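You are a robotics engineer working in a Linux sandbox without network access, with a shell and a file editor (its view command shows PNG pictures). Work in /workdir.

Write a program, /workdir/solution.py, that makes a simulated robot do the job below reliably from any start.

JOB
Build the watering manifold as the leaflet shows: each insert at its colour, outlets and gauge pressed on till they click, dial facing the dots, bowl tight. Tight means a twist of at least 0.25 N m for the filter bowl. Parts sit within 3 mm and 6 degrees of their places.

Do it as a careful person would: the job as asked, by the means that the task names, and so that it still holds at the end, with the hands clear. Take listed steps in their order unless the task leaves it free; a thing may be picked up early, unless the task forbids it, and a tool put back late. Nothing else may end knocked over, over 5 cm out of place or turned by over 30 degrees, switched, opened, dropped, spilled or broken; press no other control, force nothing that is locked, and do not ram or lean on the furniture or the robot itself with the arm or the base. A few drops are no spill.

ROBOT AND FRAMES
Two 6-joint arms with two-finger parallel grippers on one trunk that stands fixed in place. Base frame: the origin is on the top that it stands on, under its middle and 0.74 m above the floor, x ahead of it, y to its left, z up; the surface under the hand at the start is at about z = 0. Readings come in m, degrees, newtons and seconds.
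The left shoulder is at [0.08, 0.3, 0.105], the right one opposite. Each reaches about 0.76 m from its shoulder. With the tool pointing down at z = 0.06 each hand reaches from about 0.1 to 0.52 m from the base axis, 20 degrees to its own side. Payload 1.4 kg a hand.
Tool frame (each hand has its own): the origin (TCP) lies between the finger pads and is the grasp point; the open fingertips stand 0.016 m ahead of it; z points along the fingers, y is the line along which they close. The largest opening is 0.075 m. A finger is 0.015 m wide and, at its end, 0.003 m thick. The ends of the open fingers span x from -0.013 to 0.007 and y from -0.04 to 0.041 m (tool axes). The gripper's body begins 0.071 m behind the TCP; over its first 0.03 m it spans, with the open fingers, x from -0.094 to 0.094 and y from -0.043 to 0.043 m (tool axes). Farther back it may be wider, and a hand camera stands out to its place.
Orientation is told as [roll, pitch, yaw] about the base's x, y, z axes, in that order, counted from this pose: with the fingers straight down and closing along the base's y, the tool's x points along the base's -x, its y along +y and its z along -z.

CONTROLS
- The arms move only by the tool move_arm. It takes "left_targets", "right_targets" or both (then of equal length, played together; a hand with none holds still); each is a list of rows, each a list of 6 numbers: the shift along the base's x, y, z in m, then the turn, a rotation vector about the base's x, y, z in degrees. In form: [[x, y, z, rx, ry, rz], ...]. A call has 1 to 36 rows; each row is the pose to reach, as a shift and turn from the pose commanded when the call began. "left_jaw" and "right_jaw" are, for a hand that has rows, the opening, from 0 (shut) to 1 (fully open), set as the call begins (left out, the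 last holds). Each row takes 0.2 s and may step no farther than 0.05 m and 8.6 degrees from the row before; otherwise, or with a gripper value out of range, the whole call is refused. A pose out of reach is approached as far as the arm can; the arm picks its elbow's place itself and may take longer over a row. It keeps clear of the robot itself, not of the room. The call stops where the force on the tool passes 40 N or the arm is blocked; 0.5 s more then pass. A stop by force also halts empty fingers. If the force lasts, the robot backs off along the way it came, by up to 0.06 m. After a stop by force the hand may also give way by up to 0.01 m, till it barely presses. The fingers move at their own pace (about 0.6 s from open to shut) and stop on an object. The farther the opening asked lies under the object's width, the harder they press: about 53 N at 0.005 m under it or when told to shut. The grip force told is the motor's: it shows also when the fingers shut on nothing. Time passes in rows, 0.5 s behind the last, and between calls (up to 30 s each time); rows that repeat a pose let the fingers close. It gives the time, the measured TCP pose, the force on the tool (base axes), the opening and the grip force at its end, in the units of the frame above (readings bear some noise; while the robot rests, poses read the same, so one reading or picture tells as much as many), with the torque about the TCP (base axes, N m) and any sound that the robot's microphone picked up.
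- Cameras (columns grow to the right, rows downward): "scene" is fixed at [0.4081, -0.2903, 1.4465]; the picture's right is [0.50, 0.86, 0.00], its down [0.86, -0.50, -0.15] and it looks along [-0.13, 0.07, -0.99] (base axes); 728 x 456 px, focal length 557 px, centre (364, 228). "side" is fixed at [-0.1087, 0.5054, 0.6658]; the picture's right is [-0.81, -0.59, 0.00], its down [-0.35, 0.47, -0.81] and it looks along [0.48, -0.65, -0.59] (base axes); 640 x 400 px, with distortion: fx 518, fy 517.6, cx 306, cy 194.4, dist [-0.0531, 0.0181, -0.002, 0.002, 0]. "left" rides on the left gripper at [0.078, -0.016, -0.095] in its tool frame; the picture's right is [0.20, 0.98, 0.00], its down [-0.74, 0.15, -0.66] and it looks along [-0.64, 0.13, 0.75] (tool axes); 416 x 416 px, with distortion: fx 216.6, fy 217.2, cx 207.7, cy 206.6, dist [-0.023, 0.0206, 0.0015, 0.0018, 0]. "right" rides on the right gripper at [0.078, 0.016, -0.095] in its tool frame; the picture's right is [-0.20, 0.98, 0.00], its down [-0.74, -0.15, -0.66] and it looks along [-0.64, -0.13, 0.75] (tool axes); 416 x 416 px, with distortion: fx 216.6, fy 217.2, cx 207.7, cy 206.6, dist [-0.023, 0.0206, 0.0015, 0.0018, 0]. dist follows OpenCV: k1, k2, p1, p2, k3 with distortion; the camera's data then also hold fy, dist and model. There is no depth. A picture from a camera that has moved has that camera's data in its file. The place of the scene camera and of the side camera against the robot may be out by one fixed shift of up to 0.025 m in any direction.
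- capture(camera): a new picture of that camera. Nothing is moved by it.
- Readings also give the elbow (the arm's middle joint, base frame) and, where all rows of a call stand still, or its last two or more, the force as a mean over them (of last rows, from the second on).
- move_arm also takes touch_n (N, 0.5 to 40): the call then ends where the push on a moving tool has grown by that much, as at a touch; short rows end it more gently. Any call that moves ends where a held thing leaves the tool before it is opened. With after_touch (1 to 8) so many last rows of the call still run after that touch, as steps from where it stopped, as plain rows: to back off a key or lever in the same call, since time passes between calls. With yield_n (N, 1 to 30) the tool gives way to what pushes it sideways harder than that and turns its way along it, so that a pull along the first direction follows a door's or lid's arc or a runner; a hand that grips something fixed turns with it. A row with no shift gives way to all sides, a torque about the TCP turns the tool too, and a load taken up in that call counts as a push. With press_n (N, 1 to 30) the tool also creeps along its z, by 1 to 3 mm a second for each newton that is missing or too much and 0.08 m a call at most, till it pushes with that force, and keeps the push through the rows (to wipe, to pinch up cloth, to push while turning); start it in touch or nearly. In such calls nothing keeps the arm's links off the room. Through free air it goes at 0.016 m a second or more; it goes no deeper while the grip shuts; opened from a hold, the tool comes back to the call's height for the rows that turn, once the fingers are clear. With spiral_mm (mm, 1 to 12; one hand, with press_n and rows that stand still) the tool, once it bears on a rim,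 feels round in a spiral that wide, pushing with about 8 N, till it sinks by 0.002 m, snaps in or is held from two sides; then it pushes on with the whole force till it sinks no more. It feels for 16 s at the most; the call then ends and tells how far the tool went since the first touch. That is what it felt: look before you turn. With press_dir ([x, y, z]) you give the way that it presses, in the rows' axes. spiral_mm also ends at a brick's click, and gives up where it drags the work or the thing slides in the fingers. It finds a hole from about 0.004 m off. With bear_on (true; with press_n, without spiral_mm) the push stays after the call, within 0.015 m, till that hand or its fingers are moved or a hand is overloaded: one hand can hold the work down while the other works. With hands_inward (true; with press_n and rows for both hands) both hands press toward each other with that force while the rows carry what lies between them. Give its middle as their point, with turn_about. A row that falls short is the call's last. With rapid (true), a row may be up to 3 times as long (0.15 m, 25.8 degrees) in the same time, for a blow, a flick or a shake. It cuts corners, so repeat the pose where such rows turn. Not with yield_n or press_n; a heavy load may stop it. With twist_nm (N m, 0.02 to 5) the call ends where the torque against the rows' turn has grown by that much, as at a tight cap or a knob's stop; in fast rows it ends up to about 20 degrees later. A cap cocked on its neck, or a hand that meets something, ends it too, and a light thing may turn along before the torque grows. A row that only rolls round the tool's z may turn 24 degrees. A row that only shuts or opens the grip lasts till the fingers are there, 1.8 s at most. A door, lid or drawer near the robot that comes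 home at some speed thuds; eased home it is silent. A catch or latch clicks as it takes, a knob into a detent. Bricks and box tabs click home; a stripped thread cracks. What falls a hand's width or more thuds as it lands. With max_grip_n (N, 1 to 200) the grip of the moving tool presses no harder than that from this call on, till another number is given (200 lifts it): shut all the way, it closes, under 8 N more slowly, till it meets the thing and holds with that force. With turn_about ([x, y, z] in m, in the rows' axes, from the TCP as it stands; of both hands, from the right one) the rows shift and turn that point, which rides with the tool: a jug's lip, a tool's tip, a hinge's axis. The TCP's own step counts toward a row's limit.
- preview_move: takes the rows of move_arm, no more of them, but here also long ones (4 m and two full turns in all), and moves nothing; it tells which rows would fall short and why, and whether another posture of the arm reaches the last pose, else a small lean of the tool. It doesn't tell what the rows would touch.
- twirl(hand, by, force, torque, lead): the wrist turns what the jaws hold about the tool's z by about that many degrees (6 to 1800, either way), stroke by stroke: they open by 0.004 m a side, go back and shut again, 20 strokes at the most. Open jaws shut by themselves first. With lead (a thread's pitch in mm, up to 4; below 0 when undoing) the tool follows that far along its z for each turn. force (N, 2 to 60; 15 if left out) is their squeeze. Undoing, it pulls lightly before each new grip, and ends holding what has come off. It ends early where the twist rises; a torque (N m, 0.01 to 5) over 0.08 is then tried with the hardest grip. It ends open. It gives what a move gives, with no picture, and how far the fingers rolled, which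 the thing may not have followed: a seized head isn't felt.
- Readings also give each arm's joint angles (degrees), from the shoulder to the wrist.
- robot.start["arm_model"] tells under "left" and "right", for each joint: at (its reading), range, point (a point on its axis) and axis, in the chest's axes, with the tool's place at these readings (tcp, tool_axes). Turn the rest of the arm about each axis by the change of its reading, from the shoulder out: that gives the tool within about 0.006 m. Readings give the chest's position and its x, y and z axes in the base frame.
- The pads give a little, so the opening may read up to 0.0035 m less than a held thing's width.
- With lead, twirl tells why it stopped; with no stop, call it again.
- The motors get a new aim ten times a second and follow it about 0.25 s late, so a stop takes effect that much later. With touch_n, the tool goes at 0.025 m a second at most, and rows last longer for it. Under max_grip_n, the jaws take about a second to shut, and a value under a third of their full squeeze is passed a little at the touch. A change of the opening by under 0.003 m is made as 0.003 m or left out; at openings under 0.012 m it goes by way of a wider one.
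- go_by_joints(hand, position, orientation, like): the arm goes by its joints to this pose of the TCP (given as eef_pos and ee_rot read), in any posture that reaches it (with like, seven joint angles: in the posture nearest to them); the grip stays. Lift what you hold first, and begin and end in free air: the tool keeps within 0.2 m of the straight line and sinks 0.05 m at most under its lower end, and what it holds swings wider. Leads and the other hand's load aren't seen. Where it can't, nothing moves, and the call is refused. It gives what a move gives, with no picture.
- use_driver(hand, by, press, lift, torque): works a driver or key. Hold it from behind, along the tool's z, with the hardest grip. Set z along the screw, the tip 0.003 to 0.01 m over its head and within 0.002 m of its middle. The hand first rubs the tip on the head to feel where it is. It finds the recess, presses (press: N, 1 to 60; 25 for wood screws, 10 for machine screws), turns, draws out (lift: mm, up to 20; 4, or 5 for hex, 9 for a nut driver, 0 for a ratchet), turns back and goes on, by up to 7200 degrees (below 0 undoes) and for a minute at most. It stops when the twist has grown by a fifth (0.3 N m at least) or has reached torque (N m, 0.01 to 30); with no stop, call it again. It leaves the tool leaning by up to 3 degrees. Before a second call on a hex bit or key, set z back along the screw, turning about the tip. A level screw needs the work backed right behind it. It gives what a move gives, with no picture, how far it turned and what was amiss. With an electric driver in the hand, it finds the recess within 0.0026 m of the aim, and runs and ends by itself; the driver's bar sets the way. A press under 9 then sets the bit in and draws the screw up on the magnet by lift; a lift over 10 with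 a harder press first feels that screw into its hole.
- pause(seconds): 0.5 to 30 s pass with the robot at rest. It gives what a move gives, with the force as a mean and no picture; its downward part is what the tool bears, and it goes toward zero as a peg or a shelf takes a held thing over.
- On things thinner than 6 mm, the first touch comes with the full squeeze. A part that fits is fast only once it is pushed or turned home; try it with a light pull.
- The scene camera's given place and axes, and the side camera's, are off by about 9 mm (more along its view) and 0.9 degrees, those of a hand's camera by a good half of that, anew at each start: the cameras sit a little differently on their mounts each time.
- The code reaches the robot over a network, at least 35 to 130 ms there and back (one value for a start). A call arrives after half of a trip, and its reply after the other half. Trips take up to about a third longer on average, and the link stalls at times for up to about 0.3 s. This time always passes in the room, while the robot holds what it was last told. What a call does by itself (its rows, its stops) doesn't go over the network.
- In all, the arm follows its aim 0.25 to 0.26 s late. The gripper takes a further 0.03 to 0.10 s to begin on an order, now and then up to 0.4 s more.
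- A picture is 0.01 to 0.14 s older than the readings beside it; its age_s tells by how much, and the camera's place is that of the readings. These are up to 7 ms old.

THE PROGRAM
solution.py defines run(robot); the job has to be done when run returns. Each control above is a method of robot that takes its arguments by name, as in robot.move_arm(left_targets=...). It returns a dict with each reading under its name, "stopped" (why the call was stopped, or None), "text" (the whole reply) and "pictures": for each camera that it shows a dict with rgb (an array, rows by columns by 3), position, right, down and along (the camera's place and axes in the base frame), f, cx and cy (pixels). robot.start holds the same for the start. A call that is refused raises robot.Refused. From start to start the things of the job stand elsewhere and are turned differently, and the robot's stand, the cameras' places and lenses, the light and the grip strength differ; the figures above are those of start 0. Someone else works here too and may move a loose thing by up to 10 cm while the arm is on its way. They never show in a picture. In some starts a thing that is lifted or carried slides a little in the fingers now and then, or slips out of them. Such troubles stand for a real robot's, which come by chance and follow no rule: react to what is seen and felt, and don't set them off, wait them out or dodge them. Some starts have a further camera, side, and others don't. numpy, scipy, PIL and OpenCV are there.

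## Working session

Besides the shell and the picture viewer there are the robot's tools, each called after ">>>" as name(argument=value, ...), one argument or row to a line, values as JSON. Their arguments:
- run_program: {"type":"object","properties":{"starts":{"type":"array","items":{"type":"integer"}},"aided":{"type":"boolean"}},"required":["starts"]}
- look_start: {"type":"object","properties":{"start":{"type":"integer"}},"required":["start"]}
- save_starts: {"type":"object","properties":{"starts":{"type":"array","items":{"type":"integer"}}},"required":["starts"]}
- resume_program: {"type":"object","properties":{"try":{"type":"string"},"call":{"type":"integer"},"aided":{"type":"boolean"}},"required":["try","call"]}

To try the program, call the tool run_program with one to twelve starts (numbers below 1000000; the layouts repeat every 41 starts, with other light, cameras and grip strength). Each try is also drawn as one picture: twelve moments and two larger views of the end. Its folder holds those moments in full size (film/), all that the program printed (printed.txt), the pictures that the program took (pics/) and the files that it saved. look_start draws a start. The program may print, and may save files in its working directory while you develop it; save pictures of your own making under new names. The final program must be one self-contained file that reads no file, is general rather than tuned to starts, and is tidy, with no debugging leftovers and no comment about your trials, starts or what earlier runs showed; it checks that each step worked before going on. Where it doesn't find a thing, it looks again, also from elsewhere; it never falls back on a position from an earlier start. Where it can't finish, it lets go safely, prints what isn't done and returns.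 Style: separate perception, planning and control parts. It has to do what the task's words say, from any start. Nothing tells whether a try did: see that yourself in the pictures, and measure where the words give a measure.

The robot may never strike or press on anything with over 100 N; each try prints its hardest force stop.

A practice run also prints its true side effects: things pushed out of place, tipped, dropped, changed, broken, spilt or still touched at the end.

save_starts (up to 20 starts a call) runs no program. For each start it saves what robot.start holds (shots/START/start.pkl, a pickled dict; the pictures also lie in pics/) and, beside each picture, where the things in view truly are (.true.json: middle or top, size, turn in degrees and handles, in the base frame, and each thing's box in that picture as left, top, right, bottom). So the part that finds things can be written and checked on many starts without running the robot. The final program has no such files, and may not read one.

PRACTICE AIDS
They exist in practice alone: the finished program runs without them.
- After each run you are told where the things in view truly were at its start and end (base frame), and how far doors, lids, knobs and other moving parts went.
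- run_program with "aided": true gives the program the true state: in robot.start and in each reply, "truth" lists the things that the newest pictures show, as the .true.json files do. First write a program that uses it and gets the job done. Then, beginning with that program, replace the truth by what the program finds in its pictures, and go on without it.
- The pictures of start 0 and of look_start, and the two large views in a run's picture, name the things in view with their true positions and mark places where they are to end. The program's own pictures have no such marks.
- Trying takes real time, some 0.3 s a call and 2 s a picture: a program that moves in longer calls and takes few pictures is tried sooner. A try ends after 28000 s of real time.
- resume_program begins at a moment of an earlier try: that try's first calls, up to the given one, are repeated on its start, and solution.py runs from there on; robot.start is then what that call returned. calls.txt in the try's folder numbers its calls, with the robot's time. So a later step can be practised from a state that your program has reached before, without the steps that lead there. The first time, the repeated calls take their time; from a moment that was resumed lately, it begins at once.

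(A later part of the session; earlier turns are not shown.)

```bash
cd /workdir; cat src/f_job.py
```

```text
# ======================================================================================
# The job
# ======================================================================================

GRIP_FORCE = {"screen": 15, "bowl": 30}
CLICKING = ("outlet", "gauge")
PUSHES = (5, 10, 16, 22, 28, 34)        # N
MOST_BEND = 17.0                        # of a joint in a push; for more, the part is taken again from above
RETRY_OFFSETS = (0, 1.5, -1.5)          # toward the camera's side, for the tries with one grasp
THREAD_PITCH, THREAD_TURNS = 3.0, 3.2
BOWL_HOLD, BOWL_OPENING = inverse(shift(z=48) @ DOWN @ shift(5, 0, 0)), 64
# The bowl is run on with a grip that slips before the thread can suffer, then tightened with firmer ones.
# The twists are readings, which hold some 0.1 N m of the wrist's own friction.
RUNNING_GRIP, TIGHTENING_GRIPS, SNUG_TWIST, TIGHT_TWIST = 12, (24, 40), 0.24, 0.55


@dataclass
class Load:
    """A part in a hand, with the hold that it had when it was last known for sure."""
    arm: Arm
    kind: str
    grasp: Grasp
    anchor: np.ndarray
    misses: int = 0

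    @property
    def part(self):
        return Thing(self.kind, self.arm.tool @ self.grasp.hold)

    @property
    def is_gripped(self):
        return -3.5 < self.arm.opening - self.grasp.width < 4


class Job:
    def __init__(self, robot):
        self.robot = robot
        self.arms = [Arm(robot, "right"), Arm(robot, "left")]
        self.arms[1].reluctance = 2.5
        self.world = None
        self.load = None
        self.begun = None           # the part that was let go last, while it is known to be there
        self.misled = None          # where the camera was for a part that then wasn't picked up
        self.astray = None          # where a part was last known that has gone to some other place

    # ----- Getting about. -----

    def room(self, arm, without=None):
        return room_for(arm, self.arms, self.world, without)

    def hand(self, arm):
        """Points of the hand and of what it holds, with wide margins while the arm isn't calibrated."""
        opening = round(arm.opening)
        points, margins = hand_points(arm.side, opening, opening)
        if self.load is not None and self.load.arm is arm:
            held = place(self.load.grasp.hold, SHAPES[self.load.kind].points[::4])
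            points, margins = np.vstack([points, held]), np.r_[margins, np.ones(len(held))]
        return points, margins + (30 if len(arm.calibration.sightings) < 4 else 0)

    def nearest_arm(self, point):
        return min(self.arms, key=lambda arm: length(point - ARM_BASE[arm.side]) + 60 * arm.reluctance)

    def travel(self, arm, goal):
        """Takes the arm to a posture, once the other one is out of the way."""
        for other in self.arms:
            if other is not arm and length(other.joints - other.waiting) > 5:
                self.park(other)
        arm.find_aim()
        path = plan_route(arm, self.room(arm), goal, self.hand(arm))
        if path is None:
            raise Setback("there is no free way")
        arm.follow([path[0], *path[:-1], *path[-2:]])

    def lift(self, arm):
        """Raises the hand off the work."""
        hand = self.hand(arm)
        arm.line(arm.calibration.tool(raised(arm, arm.joints, hand, place(arm.tool, hand[0])[:, 2].min() + 25)), 7)

    def park(self, arm, swings=None):
        arm.find_aim()
        for swing in swings or ((-55, -20, 20) if arm.side == "right" else (20, 0, -20)):
            path = plan_route(arm, self.room(arm), folded(swing), self.hand(arm))
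            if path is not None:
                arm.follow(path)
                arm.waiting = arm.joints
                return
        raise Setback(f"the {arm.side} arm can't be drawn back")

    # ----- Seeing. -----

    def hide_robot(self, view, arms):
        hide_robot(view, {arm.side: arm.joints + arm.calibration.error(arm.joints) for arm in arms}, 20)

    def survey(self):
        """Takes in the scene camera's picture, with the board as its landmark."""
        picture = self.robot.capture(camera="scene")["pictures"]["scene"]
        view = View(picture, told_camera(picture))
        seen = find_board(view).pose
        if self.world is None:
            self.world = World(flat(*seen[:2, 3], heading(seen[:, 0])))
        view.pose = self.world.board @ inverse(seen) @ view.pose
        self.hide_robot(view, self.arms)
        view.picture = picture  #DBG
        self.world.survey(view)
        shot(view, self.world.things, "survey")  #DBG

    def calibrate(self, arm):
        """Learns how the arm truly stands, from several views of the board."""
        calibration, leading = arm.calibration, arm is self.arms[0]
        for tour in range(3):
            if len(calibration.sightings) >= 6:
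                return
            for posture in calibration_views(arm, self.room(arm), self.world.board, self.hand(arm), tour):
                self.travel(arm, posture)
                view, board = arm.look(), self.world.board
                pivot = view.on_plane([view.centre - (0, 60)], 30)[0]
                doubt = np.interp(len(calibration.sightings), (0, 1, 4), (70, 25, 10))
                fit = sight_board(view, board, self.world.mounted(), pivot, doubt)
                trace("calibrate", posture.round(), fit and (fit.support, fit.share, gap(board, fit.pose, place(inverse(board), pivot))))  #DBG
                if fit is not None:
                    calibration.add(arm.joints, view, fit, place(inverse(board), pivot))
                    self.world.move(calibration.solve(board, leading) @ inverse(board))
        if len(calibration.sightings) < 6:
            arm.reluctance += 5
            raise Setback(f"the {arm.side} hand's camera doesn't find the board")

    def look_at(self, arm, point, **options):
        """A close picture of the point."""
        self.calibrate(arm)
        for posture in itertools.islice(viewpoints(arm, self.room(arm), point, self.hand(arm), **options), 1):
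            self.travel(arm, posture)
            view = arm.look()
            self.hide_robot(view, [other for other in self.arms if other is not arm])
            return view
        raise Unseen("there is no place to look from")

    def search(self, seat):
        """Looks for the seat's part: in the seat, from above, and then from near by all over the bench."""
        start, self.astray = self.world.board[:3, 3] if self.astray is None else self.astray, None
        if length((start - seat.pose(self.world.board)[:3, 3])[:2]) < 25 and start[2] > 0:
            with contextlib.suppress(Setback):
                return self.verify(self.nearest_arm(start), seat)
        self.astray = None
        for swings in (None, (35, 0)):
            self.park(self.arms[0], swings)
            self.park(self.arms[1])
            self.survey()
            if self.world.loose(seat.kind):
                return None
        for point in search_points(self.world, start * (1, 1, 0) + 15 * UP):
            with contextlib.suppress(Setback):
                view = self.look_at(self.nearest_arm(point), point, distances=(230, 280))
                self.world.observe(view, point, 220)
                shot(view, self.world.things, "search_" + seat.kind)  #DBG
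            if self.world.loose(seat.kind):
                return None
        raise Setback("it isn't seen anywhere")

    def choose(self, seat):
        """The arm and the loose part with which the seat is easiest to fill."""
        options = []
        for part in self.world.loose(seat.kind):
            transfer = plan_part(part, seat, self.arms, self.world)
            arm, cost = (transfer.arm, transfer.cost) if transfer else (self.nearest_arm(part.middle), 100)
            options.append((cost, arm, part))
        return min(options, key=lambda option: option[0])[1:]

    def sight_part(self, arm, part, **options):
        """Takes in a close picture of a part and its neighbours. Gives it, and the part as it shows there or None."""
        view, known = self.look_at(arm, part.middle, **options), list(self.world.things)
        self.world.observe(view, part.middle, 170)
        shot(view, self.world.things, "inspect_" + part.kind)  #DBG
        seen = min((thing for thing in self.world.loose(part.kind) if thing not in known),
                   key=lambda thing: length(thing.middle - part.middle), default=None)
        if seen is not None and (part not in self.world.things or length(seen.middle - part.middle) < 40):
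            self.world.forget(part)
            return view, seen
        return view, None

    def inspect(self, arm, part):
        """The part as close pictures show it."""
        seen = None
        with contextlib.suppress(Unseen):
            is_upright_bowl = part.kind == "bowl" and not 45 < lean(part.pose) < 135
            view, seen = self.sight_part(arm, part, slant=35 if is_upright_bowl else 15, avoid=self.misled)
            self.misled = view.eye
            if seen is None:
                view, seen = self.sight_part(arm, part, slant=30, avoid=view.eye, distances=(210, 260, 330))
            if seen is not None and seen.kind in COLOURS:
                seen = self.sight_part(arm, seen, slant=35, avoid=view.eye)[1] or seen
                cross_check(view, seen)
            for _ in range(2):
                if seen is not None and seen.kind == "gauge" and (abs(facing(view, seen.pose)) < 0.45 or seen.share < 0.5):
                    view, again = self.sight_part(arm, seen, slant=45, avoid=view.eye, axis=seen.pose[:3, 1])
                    seen = again or seen
        if seen is None:
            self.world.doubt(part)
            self.astray = part.middle
            raise Setback("it isn't where it was seen")
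        return seen

    def check_load(self):
        """Measures how the part sits in the hand; gives the rest of the picture."""
        load = self.load
        arm, view = load.arm, load.arm.look()
        if not load.is_gripped:
            raise Setback("it has slipped")
        fit = sight_load(view, load.kind, arm.tool, load.anchor)
        hold = inverse(arm.tool) @ fit.pose
        slide = gap(load.anchor, hold, SHAPES[load.kind].middle)
        trace("load", slide, fit.support, fit.share, arm.opening)  #DBG
        shot(view, [Thing(load.kind, fit.pose)], "load")  #DBG
        if fit.share > 0.35:
            load.grasp.hold = hold
            if length(slide * (1, 1, 1, 0.5, 0.5, 0.5)) > 4:
                load.anchor = hold
        return view.without(load.part.points)

    def sight_seat(self, view, seat, board):
        """The board as a picture near the seat shows it."""
        fit = sight_board(view, board, self.world.mounted(), place(board, (seat.x, 0, 50)), 2.5)
        trace("sight", fit and (fit.support, fit.share, gap(board, fit.pose, (seat.x, 0, 50))))  #DBG
        return fit.pose if fit else board

    def views_of(self, arm, part):
        """Pictures of a part in its seat that are slanted enough to tell its height, as many as are asked for."""
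        view = arm.look()
        sight = view.eye - part.middle
        if part.kind != "gauge" and length(sight) < 200 and unit(sight)[2] < np.cos(22 * RAD):
            yield view
        for _ in range(2):
            view = self.look_at(arm, part.middle, slant=50, avoid=view.eye, axis=self.world.board[:3, 1])
            yield view

    def verify(self, arm, seat, part=None):
        """Measures how a part stands in its seat."""
        self.world.forget(part)
        part, self.begun = Thing(seat.kind, seat.pose(self.world.board), seat.kind in PEGS), None
        self.world.things.append(part)
        try:
            for view in self.views_of(arm, part):
                board = self.sight_seat(view.without(part.points), seat, self.world.board)
                view = self.world.unblocked(view, part)
                fit = sight_seated(view, seat.kind, seat.pose(board))
                trace("verify", seat.name, gap(seat.pose(np.eye(4)), inverse(board) @ fit.pose), fit.support, fit.share, truth_near(fit.pose))  #DBG
                shot(view, [Thing(part.kind, fit.pose, part.kind in PEGS)], "verify")  #DBG
                if bears_out(view, part, fit):
                    part.pose, self.begun = self.world.board @ inverse(board) @ fit.pose, part
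                    if seat.is_filled(self.world.board, part.pose):
                        break
        finally:
            if self.begun is None:
                self.world.forget(part)
                self.astray = part.middle
        if self.begun is None:
            raise Setback("it isn't seen in its place")

    # ----- Handling. -----

    def reach_around(self, part, transfer):
        """Lowers the open fingers around a part, a little aside if they are held up. Gives the pose that was meant."""
        arm, grasp = transfer.arm, transfer.grasp
        arm.grip(grasp.opening + 20)
        self.travel(arm, arm.joints_for(shift(z=25) @ transfer.pick))
        view = self.world.unblocked(arm.look(), part)
        fit = sight_placed(view, part)
        trace("pregrasp", gap(part.pose, fit.pose, part.shape.middle), fit.support, fit.share)  #DBG
        shot(view, [Thing(part.kind, fit.pose, part.sunk)], "pregrasp")  #DBG
        if not bears_out(view, part, fit):
            self.astray = part.middle if part.middle[2] > BODY_TOP else None
            raise Setback("it isn't where it was seen")
        meant, part.pose = fit.pose @ inverse(part.pose) @ transfer.pick, fit.pose
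        room, hand = self.room(arm, part), hand_points(arm.side, grasp.opening, grasp.opening)
        for least in (0, 2, 3.5):
            goal = roomier(room, hand, transfer.pick, least) @ meant
            arm.line(shift(z=16) @ goal, jaw=grasp.opening)
            arm.settle(shift(z=16) @ goal, 1.2 if length(gap(goal, meant)) < 0.5 else 0.8, (0, 0, 10), 3)
            arm.line(goal, 8)
            arm.settle(goal, 1.0, (0, 0, 10), 3)
            trace("reached", gap(meant, goal)[:2], gap(goal, arm.tool), arm.force)  #DBG
            if gap(goal, arm.tool)[2] < 4.5:
                return meant
        grasp.cost += 3
        raise Setback("the fingers are held up")

    def pick(self, part, transfer):
        """Closes the hand on a part."""
        arm, grasp = transfer.arm, transfer.grasp
        self.calibrate(arm)
        meant = self.reach_around(part, transfer)
        hold = between_fingers(inverse(arm.tool) @ meant @ grasp.hold, grasp.hold)
        arm.grip(0, GRIP_FORCE.get(part.kind, 200))
        trace("gripped", arm.opening)  #DBG
        load = Load(arm, part.kind, Grasp(hold, grasp.width, grasp.opening), hold)
        if not load.is_gripped:
            arm.grip(grasp.opening)
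            grasp.cost += 1
            raise Setback("the fingers didn't get hold of it")
        self.world.forget(part)
        self.load, self.misled = load, None

    def release(self):
        """Opens the hand and lifts it off the part, which is given back."""
        arm, part = self.load.arm, self.load.part
        arm.grip(self.load.grasp.opening)
        self.load = None
        self.world.things.append(part)
        self.lift(arm)
        return part

    def carry(self, transfer):
        """Takes the part in the hand to just over where the transfer puts it. Gives its pose there."""
        self.travel(transfer.arm, transfer.arm.joints_for(shift(z=transfer.station.rise) @ transfer.put))
        return transfer.put @ self.load.grasp.hold

    def set_down(self, pose):
        """Lowers the part to the pose and lets go."""
        self.check_load()
        arm, hold = self.load.arm, self.load.grasp.hold
        tool = pose @ inverse(hold)
        arm.line(shift(z=6) @ tool)
        arm.settle(shift(z=6) @ tool, 1.2, place(hold, SHAPES[self.load.kind].middle), 2)
        arm.descend([shift(z=z) @ tool for z in (3, 0, -2, -4, -6, -8)])
        arm.relax()
        trace("set down", gap(pose, self.load.part.pose), arm.force)  #DBG
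        self.begun = self.release()
        self.begun.pose = pose

    def enter(self, seat, spin):
        """Brings the part over its seat by eye and lowers it in. Gives the board as the hand sees it."""
        load, arm, board = self.load, self.load.arm, self.world.board

        def tool_at(height):
            tool = over_seat(seat, board, load.grasp.hold, arm.calibration.mount, spin, height)
            return shift(*RETRY_OFFSETS[load.misses % len(RETRY_OFFSETS)] * np.cross(tool[:3, 1], -UP)) @ tool

        for rise, tries in ((8, 0), (3, 4), (3, 4)):
            board = self.sight_seat(self.check_load(), seat, board)
            goal = tool_at(seat.clear + rise)
            if length(gap(arm.tool, goal)[:3]) > 3:
                arm.line(goal)
            arm.settle(goal, 0.7, load.grasp.hold[:3, 3], tries)
        trace("aligned", gap(goal, arm.tool, load.grasp.hold[:3, 3]))  #DBG
        load.misses += 1
        arm.follow([arm.joints_for(tool_at(height)) for height in (seat.clear + 1, seat.clear - 1.5)])
        if seat.kind == "ring":
            arm.settle(tool_at(seat.clear - 2), 0.6, load.grasp.hold[:3, 3], 4)
        else:
            arm.descend([tool_at(height) for height in np.arange(seat.clear - 3, seat.home - 6, -2.0)])
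        trace("lowered", self.off_seat(seat, board), arm.force)  #DBG
        return board

    def off_seat(self, seat, board):
        """How far the foot of the part in the hand is from home, along the board's axes."""
        return place(inverse(seat.pose(board)), self.load.part.pose[:3, 3])

    def press_home(self, seat, board):
        """Pushes harder step by step, till the part is home, has plainly missed, or the wrist can't bear more."""
        arm, foot = self.load.arm, self.load.grasp.hold[:3, 3]
        with contextlib.suppress(Setback):
            for force in np.minimum(PUSHES, MOST_BEND / np.abs(arm.bending(foot)).max()):
                if seat.kind in CLICKING and arm.clicks:
                    break
                arm.push(force, foot)
                height = seat.home + self.off_seat(seat, board)[2]
                trace("push", force, self.off_seat(seat, board), lean(self.load.part.pose), arm.force)  #DBG
                if force > 15 and height > seat.clear - force / 7:
                    break
                if force > 25 and height < seat.home + 1 and seat.kind not in CLICKING:
                    break
        arm.push(0, foot)
        seat.fast = seat.fast or seat.kind not in CLICKING or arm.clicks > 0

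    def screw_down(self, seat, board):
        """Turns the bowl on, stroke by stroke. True once it is tight."""
        arm, height = self.load.arm, seat.entered
        spin = heading((inverse(board) @ arm.tool @ BOWL_HOLD)[:, 0])

        def tool_at(angle, sunk=0.0):
            return seat.pose(board, height - sunk) @ turn(2, angle) @ inverse(BOWL_HOLD)

        def turn_to(angle, gripping=True):
            angles = np.linspace(spin, angle, int(abs(angle - spin) / 7) + 2)[1:]
            sunk = (1 + THREAD_PITCH * (first - angles) / 360) * gripping
            arm.follow([arm.joints_for(tool_at(*step)) for step in zip(angles, sunk)])
            trace("  turn", angle, arm.twist, arm.opening, arm.reply[arm.side + "_grasp_force"], arm.force)  #DBG
            return angle

        hand = hand_points(arm.side, self.load.grasp.width, BOWL_OPENING)
        first, last = stroke_ends(arm, self.room(arm), hand, tool_at, spin)
        self.load.grasp.opening, turned = BOWL_OPENING, 0.0
        arm.grip(BOWL_OPENING)
        arm.line(tool_at(spin))
        while first - last > 40 and turned < 360 * (THREAD_TURNS + 2):
            arm.grip(BOWL_OPENING)
            spin = turn_to(first, gripping=False)
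            arm.settle(tool_at(first), 0.8)
            arm.grip(0, RUNNING_GRIP)
            while spin > last + 20 and (spin == first or arm.twist < SNUG_TWIST):
                spin = turn_to(max(spin - 40, last + 18))
            for force in TIGHTENING_GRIPS if arm.twist >= SNUG_TWIST else ():
                arm.grip(0, force)
                for _ in range(6):
                    spin = turn_to(spin - 1.5)
                    if arm.twist > TIGHT_TWIST:
                        arm.relax()
                        return True
            turned += first - spin
        return False

    def check_entered(self, seat, board):
        """Makes sure that the part in the hand is far enough in its seat to stay there. Gives the board."""
        board = self.sight_seat(self.check_load(), seat, board)
        trace("fastened", self.off_seat(seat, board))  #DBG
        if seat.home + self.off_seat(seat, board)[2] > min((seat.clear + seat.entered) / 2, seat.entered + 14, seat.clear - 6):
            raise Setback("it doesn't go in")
        return board

    def fasten(self, seat, board):
        """Makes the part in the hand fast in its seat, lets go of it and looks at it."""
        arm = self.load.arm
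        seat.fast, arm.clicks = seat.kind in ("ring", "screen"), 0
        if seat.kind in (*COLOURS, *CLICKING):
            self.press_home(seat, board)
        else:
            arm.relax()
        if seat.kind != "ring" and not arm.clicks:
            board = self.check_entered(seat, board)
        if seat.kind == "bowl":
            seat.fast = self.screw_down(seat, board)
        self.verify(arm, seat, self.release())

    def leave_in(self, seat, board):
        """Lets go of a part that stands loosely in its seat, in order to take it again in another way."""
        self.load.arm.relax()
        pose = inverse(self.check_entered(seat, board)) @ self.load.part.pose
        part = self.begun = self.release()
        part.pose, part.sunk = seat.pose(self.world.board, seat.entered - 2) @ turn(2, heading(pose[:, 0])), True

    def tamp(self, seat):
        """Presses a ring that has cocked on the neck down with the fingertips."""
        ring, self.begun = self.begun, None
        arm = self.nearest_arm(ring.middle)
        tools = plan_tamp(arm, self.room(arm, ring), seat, self.world.board, ring)
        if tools is None:
            raise Setback("the hand can't get at it")
        arm.grip(TAMP_OPENING)
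        self.travel(arm, arm.joints_for(tools[0]))
        aside = self.sight_seat(arm.look().without(ring.points), seat, self.world.board) @ inverse(self.world.board)
        _, start, end = aside @ np.array(tools)
        arm.line(start)
        arm.settle(start, 0.8, (0, 0, FINGER_TIP), 4)
        for tool in np.linspace(start, shift(z=-4) @ end, 4)[1:]:
            arm.line(tool, 3)
        trace("tamped", gap(end, arm.tool), arm.force)  #DBG
        self.lift(arm)
        self.verify(arm, seat, ring)

    def rake(self, part):
        """Draws a part nearer that lies too far off to be gripped."""
        for arm in sorted(self.arms, key=lambda arm: length(part.middle - ARM_BASE[arm.side])):
            is_far = length(part.middle - ARM_BASE[arm.side]) > 600
            tools = plan_rake(arm, self.room(arm, part), part) if is_far else None
            if tools is not None:
                self.calibrate(arm)
                arm.grip(0, 10)
                self.travel(arm, arm.joints_for(tools[0]))
                arm.settle(tools[0], 2, (0, 0, FINGER_TIP), 3)
                trace("rake", arm.side, part.middle, tools[1][:3, 3], gap(tools[0], arm.tool))  #DBG
                arm.line(tools[1], 5)
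                arm.line(tools[2], 3)
                return self.lift(arm)
        raise Setback("the hand can't get at it")

    def deliver(self, seat):
        """Takes the part in the hand to its seat, or to where it can be taken again in a better way."""
        load = self.load
        regrasp = load.misses >= len(RETRY_OFFSETS)
        transfer = plan_part(load.part, seat, self.arms, self.world, (load.arm, load.grasp), regrasp)
        if transfer is None:
            raise Setback("there is no place for it")
        trace("deliver", transfer.cost, transfer.chain)  #DBG
        pose = self.carry(transfer)
        if transfer.station.seat is None:
            self.set_down(pose)
        else:
            board = self.enter(seat, heading((inverse(self.world.board) @ pose)[:, 0]))
            (self.fasten if transfer.is_last else self.leave_in)(seat, board)

    def fetch(self, seat):
        """Picks up a part for the seat. One that stands in the seat already is made fast instead."""
        known = self.begun is not None and self.begun.kind == seat.kind
        part = self.begun if known else self.inspect(*self.choose(seat))
        if seat.has_cocked(self.world.board, part):
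            self.begun = part
            return self.tamp(seat)
        transfer, self.begun = plan_part(part, seat, self.arms, self.world), None
        if transfer is None:
            return self.rake(part)
        trace("fetch", part.middle, lean(part.pose), transfer.cost, transfer.chain, transfer.grasp.hold[:3, 3], transfer.grasp.opening)  #DBG
        self.pick(part, transfer)
        if seat.holds(self.world.board, part.pose) and transfer.is_last:
            return self.fasten(seat, self.world.board)
        self.lift(transfer.arm)
        self.check_load()

    def advance(self, seat):
        """Takes one step toward filling the seat. True once it is filled."""
        if self.load is not None:
            self.deliver(seat)
        elif self.astray is not None or not self.world.loose(seat.kind):
            self.search(seat)
        else:
            self.fetch(seat)
        part = self.begun
        if part is None or part.kind != seat.kind or not seat.fast or not seat.is_filled(self.world.board, part.pose):
            return False
        part.pose, part.mounted, self.begun = seat.pose(self.world.board), True, None
        return True

    def recover(self):
        """Gets the hands clear after a setback, and finds out whether the part is still held."""
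        for arm in self.arms:
            if length(arm.joints - arm.waiting) > 5:
                with contextlib.suppress(Setback):
                    arm.follow([raised(arm, arm.joints, self.hand(arm), min(arm.tool[2, 3] + 15, 150))])
        if self.load is not None and self.load.arm.opening < 2:
            self.load, self.astray = None, self.load.part.middle

    def put_away(self):
        """Puts down a part that is still in a hand."""
        for _ in range(3):
            if self.load is not None:
                transfer = plan_put_down(self.load.part, self.arms, self.world, (self.load.arm, self.load.grasp))
                try:
                    if transfer is not None:
                        self.set_down(self.carry(transfer))
                except Setback:
                    self.recover()

    # ----- The whole job. -----

    def fill(self, seat):
        """True once the seat is filled."""
        trace("=====", seat.name)  #DBG
        setbacks = []
        for _ in range(30):
            try:
                if self.advance(seat):
                    return True
            except Setback as setback:
                print(f"{seat.name}: {setback}")
                trace("SETBACK", setback)  #DBG
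                self.recover()
                setbacks.append(str(setback))
                if len(setbacks) > 3 and len(set(setbacks[-4:])) == 1 and self.load is None or len(setbacks) > 10:
                    break
        self.put_away()
        return False

    def prepare(self):
        self.survey()
        self.park(self.arms[1])
        self.calibrate(self.arms[0])
        self.park(self.arms[0])
        self.survey()

    def build(self, steps):
        """Fills the seats step by step, and strikes each off. Within a step, one that fails gets another turn."""
        self.prepare()
        for seats in steps:
            for seat in seats * 2:
                if seat in seats and self.load is None and self.fill(seat):
                    seats.remove(seat)
                    checkpoint(self, seat)  #DBG
            if seats:
                return

    def withdraw(self):
        self.put_away()
        for arm in self.arms:
            with contextlib.suppress(Setback):
                self.park(arm)


def run(robot):
    job, steps = Job(robot), leaflet_steps()
    try:
        job.build(steps)
    except Setback as setback:
        print(f"Stopped: {setback}")
    job.withdraw()
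    left = [seat.name for seats in steps for seat in seats]
    print("Not done: " + ", ".join(left) if left else "The manifold is built.")
```

```bash
cd /workdir; cat src/e_control.py; cat x0.py xa.py o.sh
```

```text
# ======================================================================================
# Control
# ======================================================================================

PLAY = np.array([0.4, 0.5, 0.5, 0.25, 0.3, 0.3])    # how far each joint trails its command
STIFFNESS = np.array([80.0, 80, 80, 10, 10, 10])    # of each joint, N m per radian
BACKLASH = 0.16                                     # of the swing joint, unseen by its reading
STALL = 3.0                                         # how far the tool stays behind once it is held up
ROW_SHIFT, ROW_TURN, CALL_ROWS = 42.0, 7.5, 36


def told_tool(reply, side):
    pose = shift(*np.array(reply[f"{side}_eef_pos"]) * 1000)
    pose[:3, :3] = Rotation.from_euler("xyz", reply[f"{side}_ee_rot"], degrees=True).as_matrix()
    return pose @ DOWN


class Setback(Exception):
    """A step went wrong, but may be tried again."""


class Unseen(Setback):
    """No camera can be brought to show a place."""


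class Arm:
    """One arm with its hand and camera. Poses are true ones, by way of the calibration."""

    def __init__(self, robot, side):
        self.robot, self.side = robot, side
        self.read, self.slack = None, 0.0
        self.note(robot.start)
        self.aim = self.read        # the joint angles that are commanded
        self.adrift = False         # whether the aim is known only roughly
        picture = robot.start["pictures"][side]
        self.calibration = Calibration(side, inverse(told_tool(robot.start, side)) @ told_camera(picture))
        mount = find_camera_mount([picture], self.calibration.mount, self.opening)
        if mount is not None:
            self.calibration.set_mount(mount)
        self.waiting = self.joints
        self.clicks = 0
        self.reluctance = 0.0       # added to the cost of each transfer that this arm makes

    def note(self, reply):
        read = solve_joints(self.side, told_tool(reply, self.side))
        if np.isnan(read).any():
            swing, shoulder, _, elbow, wrist, bend, roll = reply[f"{self.side}_joint angles"]
            sign = 1 if self.side == "right" else -1
            read = np.array([sign * swing, shoulder, elbow, wrist, sign * (bend - 90), sign * roll])
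        if self.read is not None:
            self.slack = np.clip(self.slack - (read[0] - self.read[0]), -BACKLASH, BACKLASH)
        self.read = read
        self.reply = reply  #DBG
        self.opening = reply[f"{self.side}_opening"] * 1000
        self.twist = reply[f"{self.side}_ft_torque"][2]
        self.force = np.array(reply[f"{self.side}_contact_force"])  #DBG
        return reply

    @property
    def joints(self):
        return self.read + (self.slack, 0, 0, 0, 0, 0)

    @property
    def tool(self):
        return self.calibration.tool(self.joints)

    def joints_for(self, tool):
        return self.calibration.readings_for(tool)

    def effects(self, point):
        """For each joint: how a degree of it shifts a point of the tool and turns the tool."""
        tool = self.tool
        return np.array([gap(tool, self.calibration.tool(self.joints + 0.1 * step), point) * 10 for step in np.eye(6)])

    def send(self, rows, jaw=None, **options):
        """Plays rows of shifts (mm) and turns, counted from the commanded pose."""
        arguments = {f"{self.side}_targets": (np.array(rows, float) * (0.001, 0.001, 0.001, 1, 1, 1)).tolist()}
        if jaw is not None:
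            arguments[f"{self.side}_jaw"] = float(np.clip(jaw / FULL_OPENING, 0, 1))
        lead = self.aim - self.read
        try:
            reply = self.note(self.robot.move_arm(**arguments, **options))
        except self.robot.Refused as refusal:
            raise Setback(f"a move was refused: {refusal}") from refusal
        self.clicks += any(sound in str(reply.get("heard")) for sound in ("snap", "click"))
        if reply["stopped"]:
            self.aim, self.adrift = self.read, False
            raise Setback(f"the {self.side} arm was {reply['stopped']}")
        if any("out of reach" in key for key in reply):
            self.aim, self.adrift = self.read + lead, True
            raise Setback(f"the {self.side} arm fell short")

    def play(self, aims, **options):
        """Commands the joints through the aims."""
        aims = np.clip(aims, JOINT_LOW - 1, JOINT_HIGH + 1)
        poses = [forward(self.side, aim) for aim in self.paced([self.aim, *aims])]
        while len(poses) > 1:
            self.send([gap(poses[0], pose) for pose in poses[1:CALL_ROWS + 1]], **options)
            poses = poses[CALL_ROWS:]
        self.aim = aims[-1]

    def follow(self, path, **options):
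        """Runs the joints through the path, leading each by its play."""
        trend = np.tanh(np.diff([self.joints, *path], axis=0) / 0.15)
        self.play(path + PLAY * trend, **options)
        self.aim = self.aim + np.clip(0.3 * np.abs(trend[-1]) * (self.joints - path[-1]), -0.2, 0.2)

    def paced(self, aims):
        """The aims, with as many in between as the limits of a row ask for."""
        paced = [aims[0]]
        for start, end in zip(aims, aims[1:]):
            for count in itertools.count(1):
                steps = np.linspace(start, end, count + 1)
                poses = [forward(self.side, step) for step in steps]
                gaps = np.array([gap(a, b) for a, b in zip(poses, poses[1:])])
                if length(gaps[:, :3]).max() < ROW_SHIFT and length(gaps[:, 3:]).max() < ROW_TURN:
                    break
            paced += list(steps[1:])
        return paced

    def line(self, goal, step=15.0, **options):
        """Moves the tool straight to the goal."""
        start = self.tool
        way = gap(start, goal)
        count = int(max(length(way[:3]) / step, length(way[3:]) / 6)) + 1
        path = [self.joints_for(nudged(start, way * k / count)) for k in range(1, count + 1)]
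        if joint_margin(np.array(path)).min() < -2:
            raise Setback(f"the {self.side} arm doesn't reach that far")
        self.follow(path, **options)

    def settle(self, goal, within=0.7, point=(0, 0, 0), tries=6):
        """Corrects the pose until a point of the tool is within so many mm of its goal."""
        weights = np.array([1, 1, 0.4, 0.7, 0.7, 0.4])
        for _ in range(tries):
            tool = self.tool
            miss = gap(tool, goal, point) * weights
            if length(miss) < within:
                break
            effect = self.effects(point) * weights
            self.follow([self.joints + np.linalg.solve(effect @ effect.T + 0.2 * np.eye(6), effect @ miss)])

    def grip(self, opening, force=200):
        self.send([np.zeros(6)], opening, max_grip_n=force)

    def bending(self, point):
        """How far each joint gives for each newton that a point of the tool bears straight down."""
        return -self.effects(point)[:, 2] / 1000 / RAD / STIFFNESS / RAD

    def push(self, force, point):
        """Bears straight down on a point of the tool, leading each joint by what it gives."""
        bent = force * self.bending(point)
        aim = self.read + bent + PLAY * np.tanh(bent * RAD * STIFFNESS / 0.1)
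        self.play(np.linspace(self.aim, aim, 4)[1:])

    def descend(self, tools):
        """Lowers the tool through the poses, two at a time, till it stays behind them since it bears on something."""
        for k in range(0, len(tools), 2):
            self.follow([self.joints_for(tool) for tool in tools[k:k + 2]])
            if self.tool[2, 3] - tools[k:k + 2][-1][2, 3] > STALL:
                break

    def relax(self):
        """Stops bearing on what the hand touches."""
        self.play([self.read])

    def come_to_rest(self):
        for _ in range(8):
            before = self.tool
            self.note(self.robot.pause(seconds=0.5))
            if length(gap(before, self.tool)) < 0.5:
                break

    def find_aim(self):
        """In free air the arm comes to rest where it is commanded."""
        if self.adrift:
            self.come_to_rest()
            self.aim, self.adrift = self.read, False

    def look(self):
        self.come_to_rest()
        picture = self.robot.capture(camera=self.side)["pictures"][self.side]
        view = View(picture, self.tool @ self.calibration.mount)
        view.picture = picture  #DBG
        hide_gripper(view, self.tool, self.opening)
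        return view
import sys,pickle,os,time,sol,copy
np.set_printoptions(precision=1,suppress=True,linewidth=190)
class Spy:
    def __init__(s,r): s.r=r;s.start=r.start;s.Refused=r.Refused;s.log=[];s.n=0;s.t=0;s.truth=r.start.get('truth')
    def __getattr__(s,name):
        f=getattr(s.r,name)
        def g(**kw):
            out=f(**kw);s.n+=1;s.t=out.get('t',s.t)
            s.log.append((name,kw,{k:v for k,v in out.items() if k not in('pictures',)}))
            if out.get('truth'): s.truth=out['truth']
            ex={k:v for k,v in out.items() if not k.startswith(('stopped in','left_','right_','chest','right joints','left joints')) and k not in('text','truth','pictures','t','taken','stops so far') and v is not None}
            if ex: print('    #',s.n,name,ex)
            return out
        return g
PIC=[0];SPY=[None]
def tidy(a):
    if isinstance(a,(tuple,list)): return '('+' '.join(map(tidy,a))+')'
    return '%.3g'%a if isinstance(a,float) else str(a)
def trace(*a): print('%d/%.0fs'%(SPY[0].n,SPY[0].t),*map(tidy,a))
def shot(v,things,tag):
    PIC[0]+=1;name='p%03d_%s'%(PIC[0],tag)
    cv2.imwrite(name+'.jpg',overlay(v,[(t.shape,t.pose) for t in things if v.in_front(t.points).all()],1.5 if v.size[0]<500 else 1.3))
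    pickle.dump((v.picture,v.pose,things,SPY[0].truth,SPY[0].n),open(name+'.pkl','wb'))
def truth_near(pose):
    return [(t['name'].split()[-1],np.array(t['centre'])*1000,t['tilt'],t['yaw']) for t in SPY[0].truth or [] if length(np.array(t['centre'][:2])*1000-pose[:2,3]-(12,-1))<30]
sol.truth_near=truth_near;sol.trace=trace;sol.shot=shot
def save(job,tag):
    state=dict(world=copy.copy(job.world),arms=[{k:v for k,v in a.__dict__.items() if k not in('robot','reply')} for a in job.arms],n=SPY[0].n,load=job.load and (job.arms.index(job.load.arm),job.load.kind,job.load.grasp,job.load.anchor))
    pickle.dump(state,open('state_%s.pkl'%tag,'wb'));print('saved',tag,SPY[0].n)
sol.checkpoint=lambda job,seat:save(job,seat.name.replace(' at the','').replace(' ','_'))
def restore(robot,path):
    S=pickle.load(open('/workdir/runs/'+path,'rb'));job=Job.__new__(Job);job.begun=job.astray=job.misled=None;job.robot=robot;job.world=S['world'];job.arms=[]
    for d in S['arms']: a=Arm.__new__(Arm);a.clicks=0;a.adrift=False;a.__dict__.update(d);a.robot=robot;a.reply={};job.arms.append(a)
    job.load=S['load'] and Load(job.arms[S['load'][0]],*S['load'][1:]);SPY[0].n=S['n'];return job
def run(robot):
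    sys.stdout=open('out.txt','w',1);robot=SPY[0]=Spy(robot)
    try: main(robot)
    except Exception:
        import traceback;print(traceback.format_exc())
    print('END',robot.n,robot.t,time.process_time());pickle.dump(robot.log,open('calls.pkl','wb'))
def main(robot):
    prep=Job.prepare
    def p(job): prep(job);save(job,'prep');print([(t.kind,t.middle.round().tolist()) for t in job.world.things])
    Job.prepare=p
    sol.run(robot)
#!/bin/bash
# o.sh run start [from-call] [to-call] : compact log ; V=1 for all lines
f=$(ls -d runs/$(printf %03d $1)_start$2)/out.txt
awk -v a=${3:-0} -v b=${4:-99999} '{split($1,x,"/"); if ($1 ~ /^[0-9]+\//) n=x[1]+0; if (n>=a && n<=b) print}' $f | { if [ -z "$V" ]; then grep -v -e calibrate -e refine -e ' sight ' -e ' load ' -e ribs -e '^saved' -e "^\[(" -e aligned -e 'push [15]0\? ' ; else cat; fi; } | sed -e 's/  */ /g' -e 's/\[ /[/g' -e 's/ \]/]/g' -e 's/-0\. /0 /g' -e 's/\. / /g'| cut -c1-${W:-170}
```

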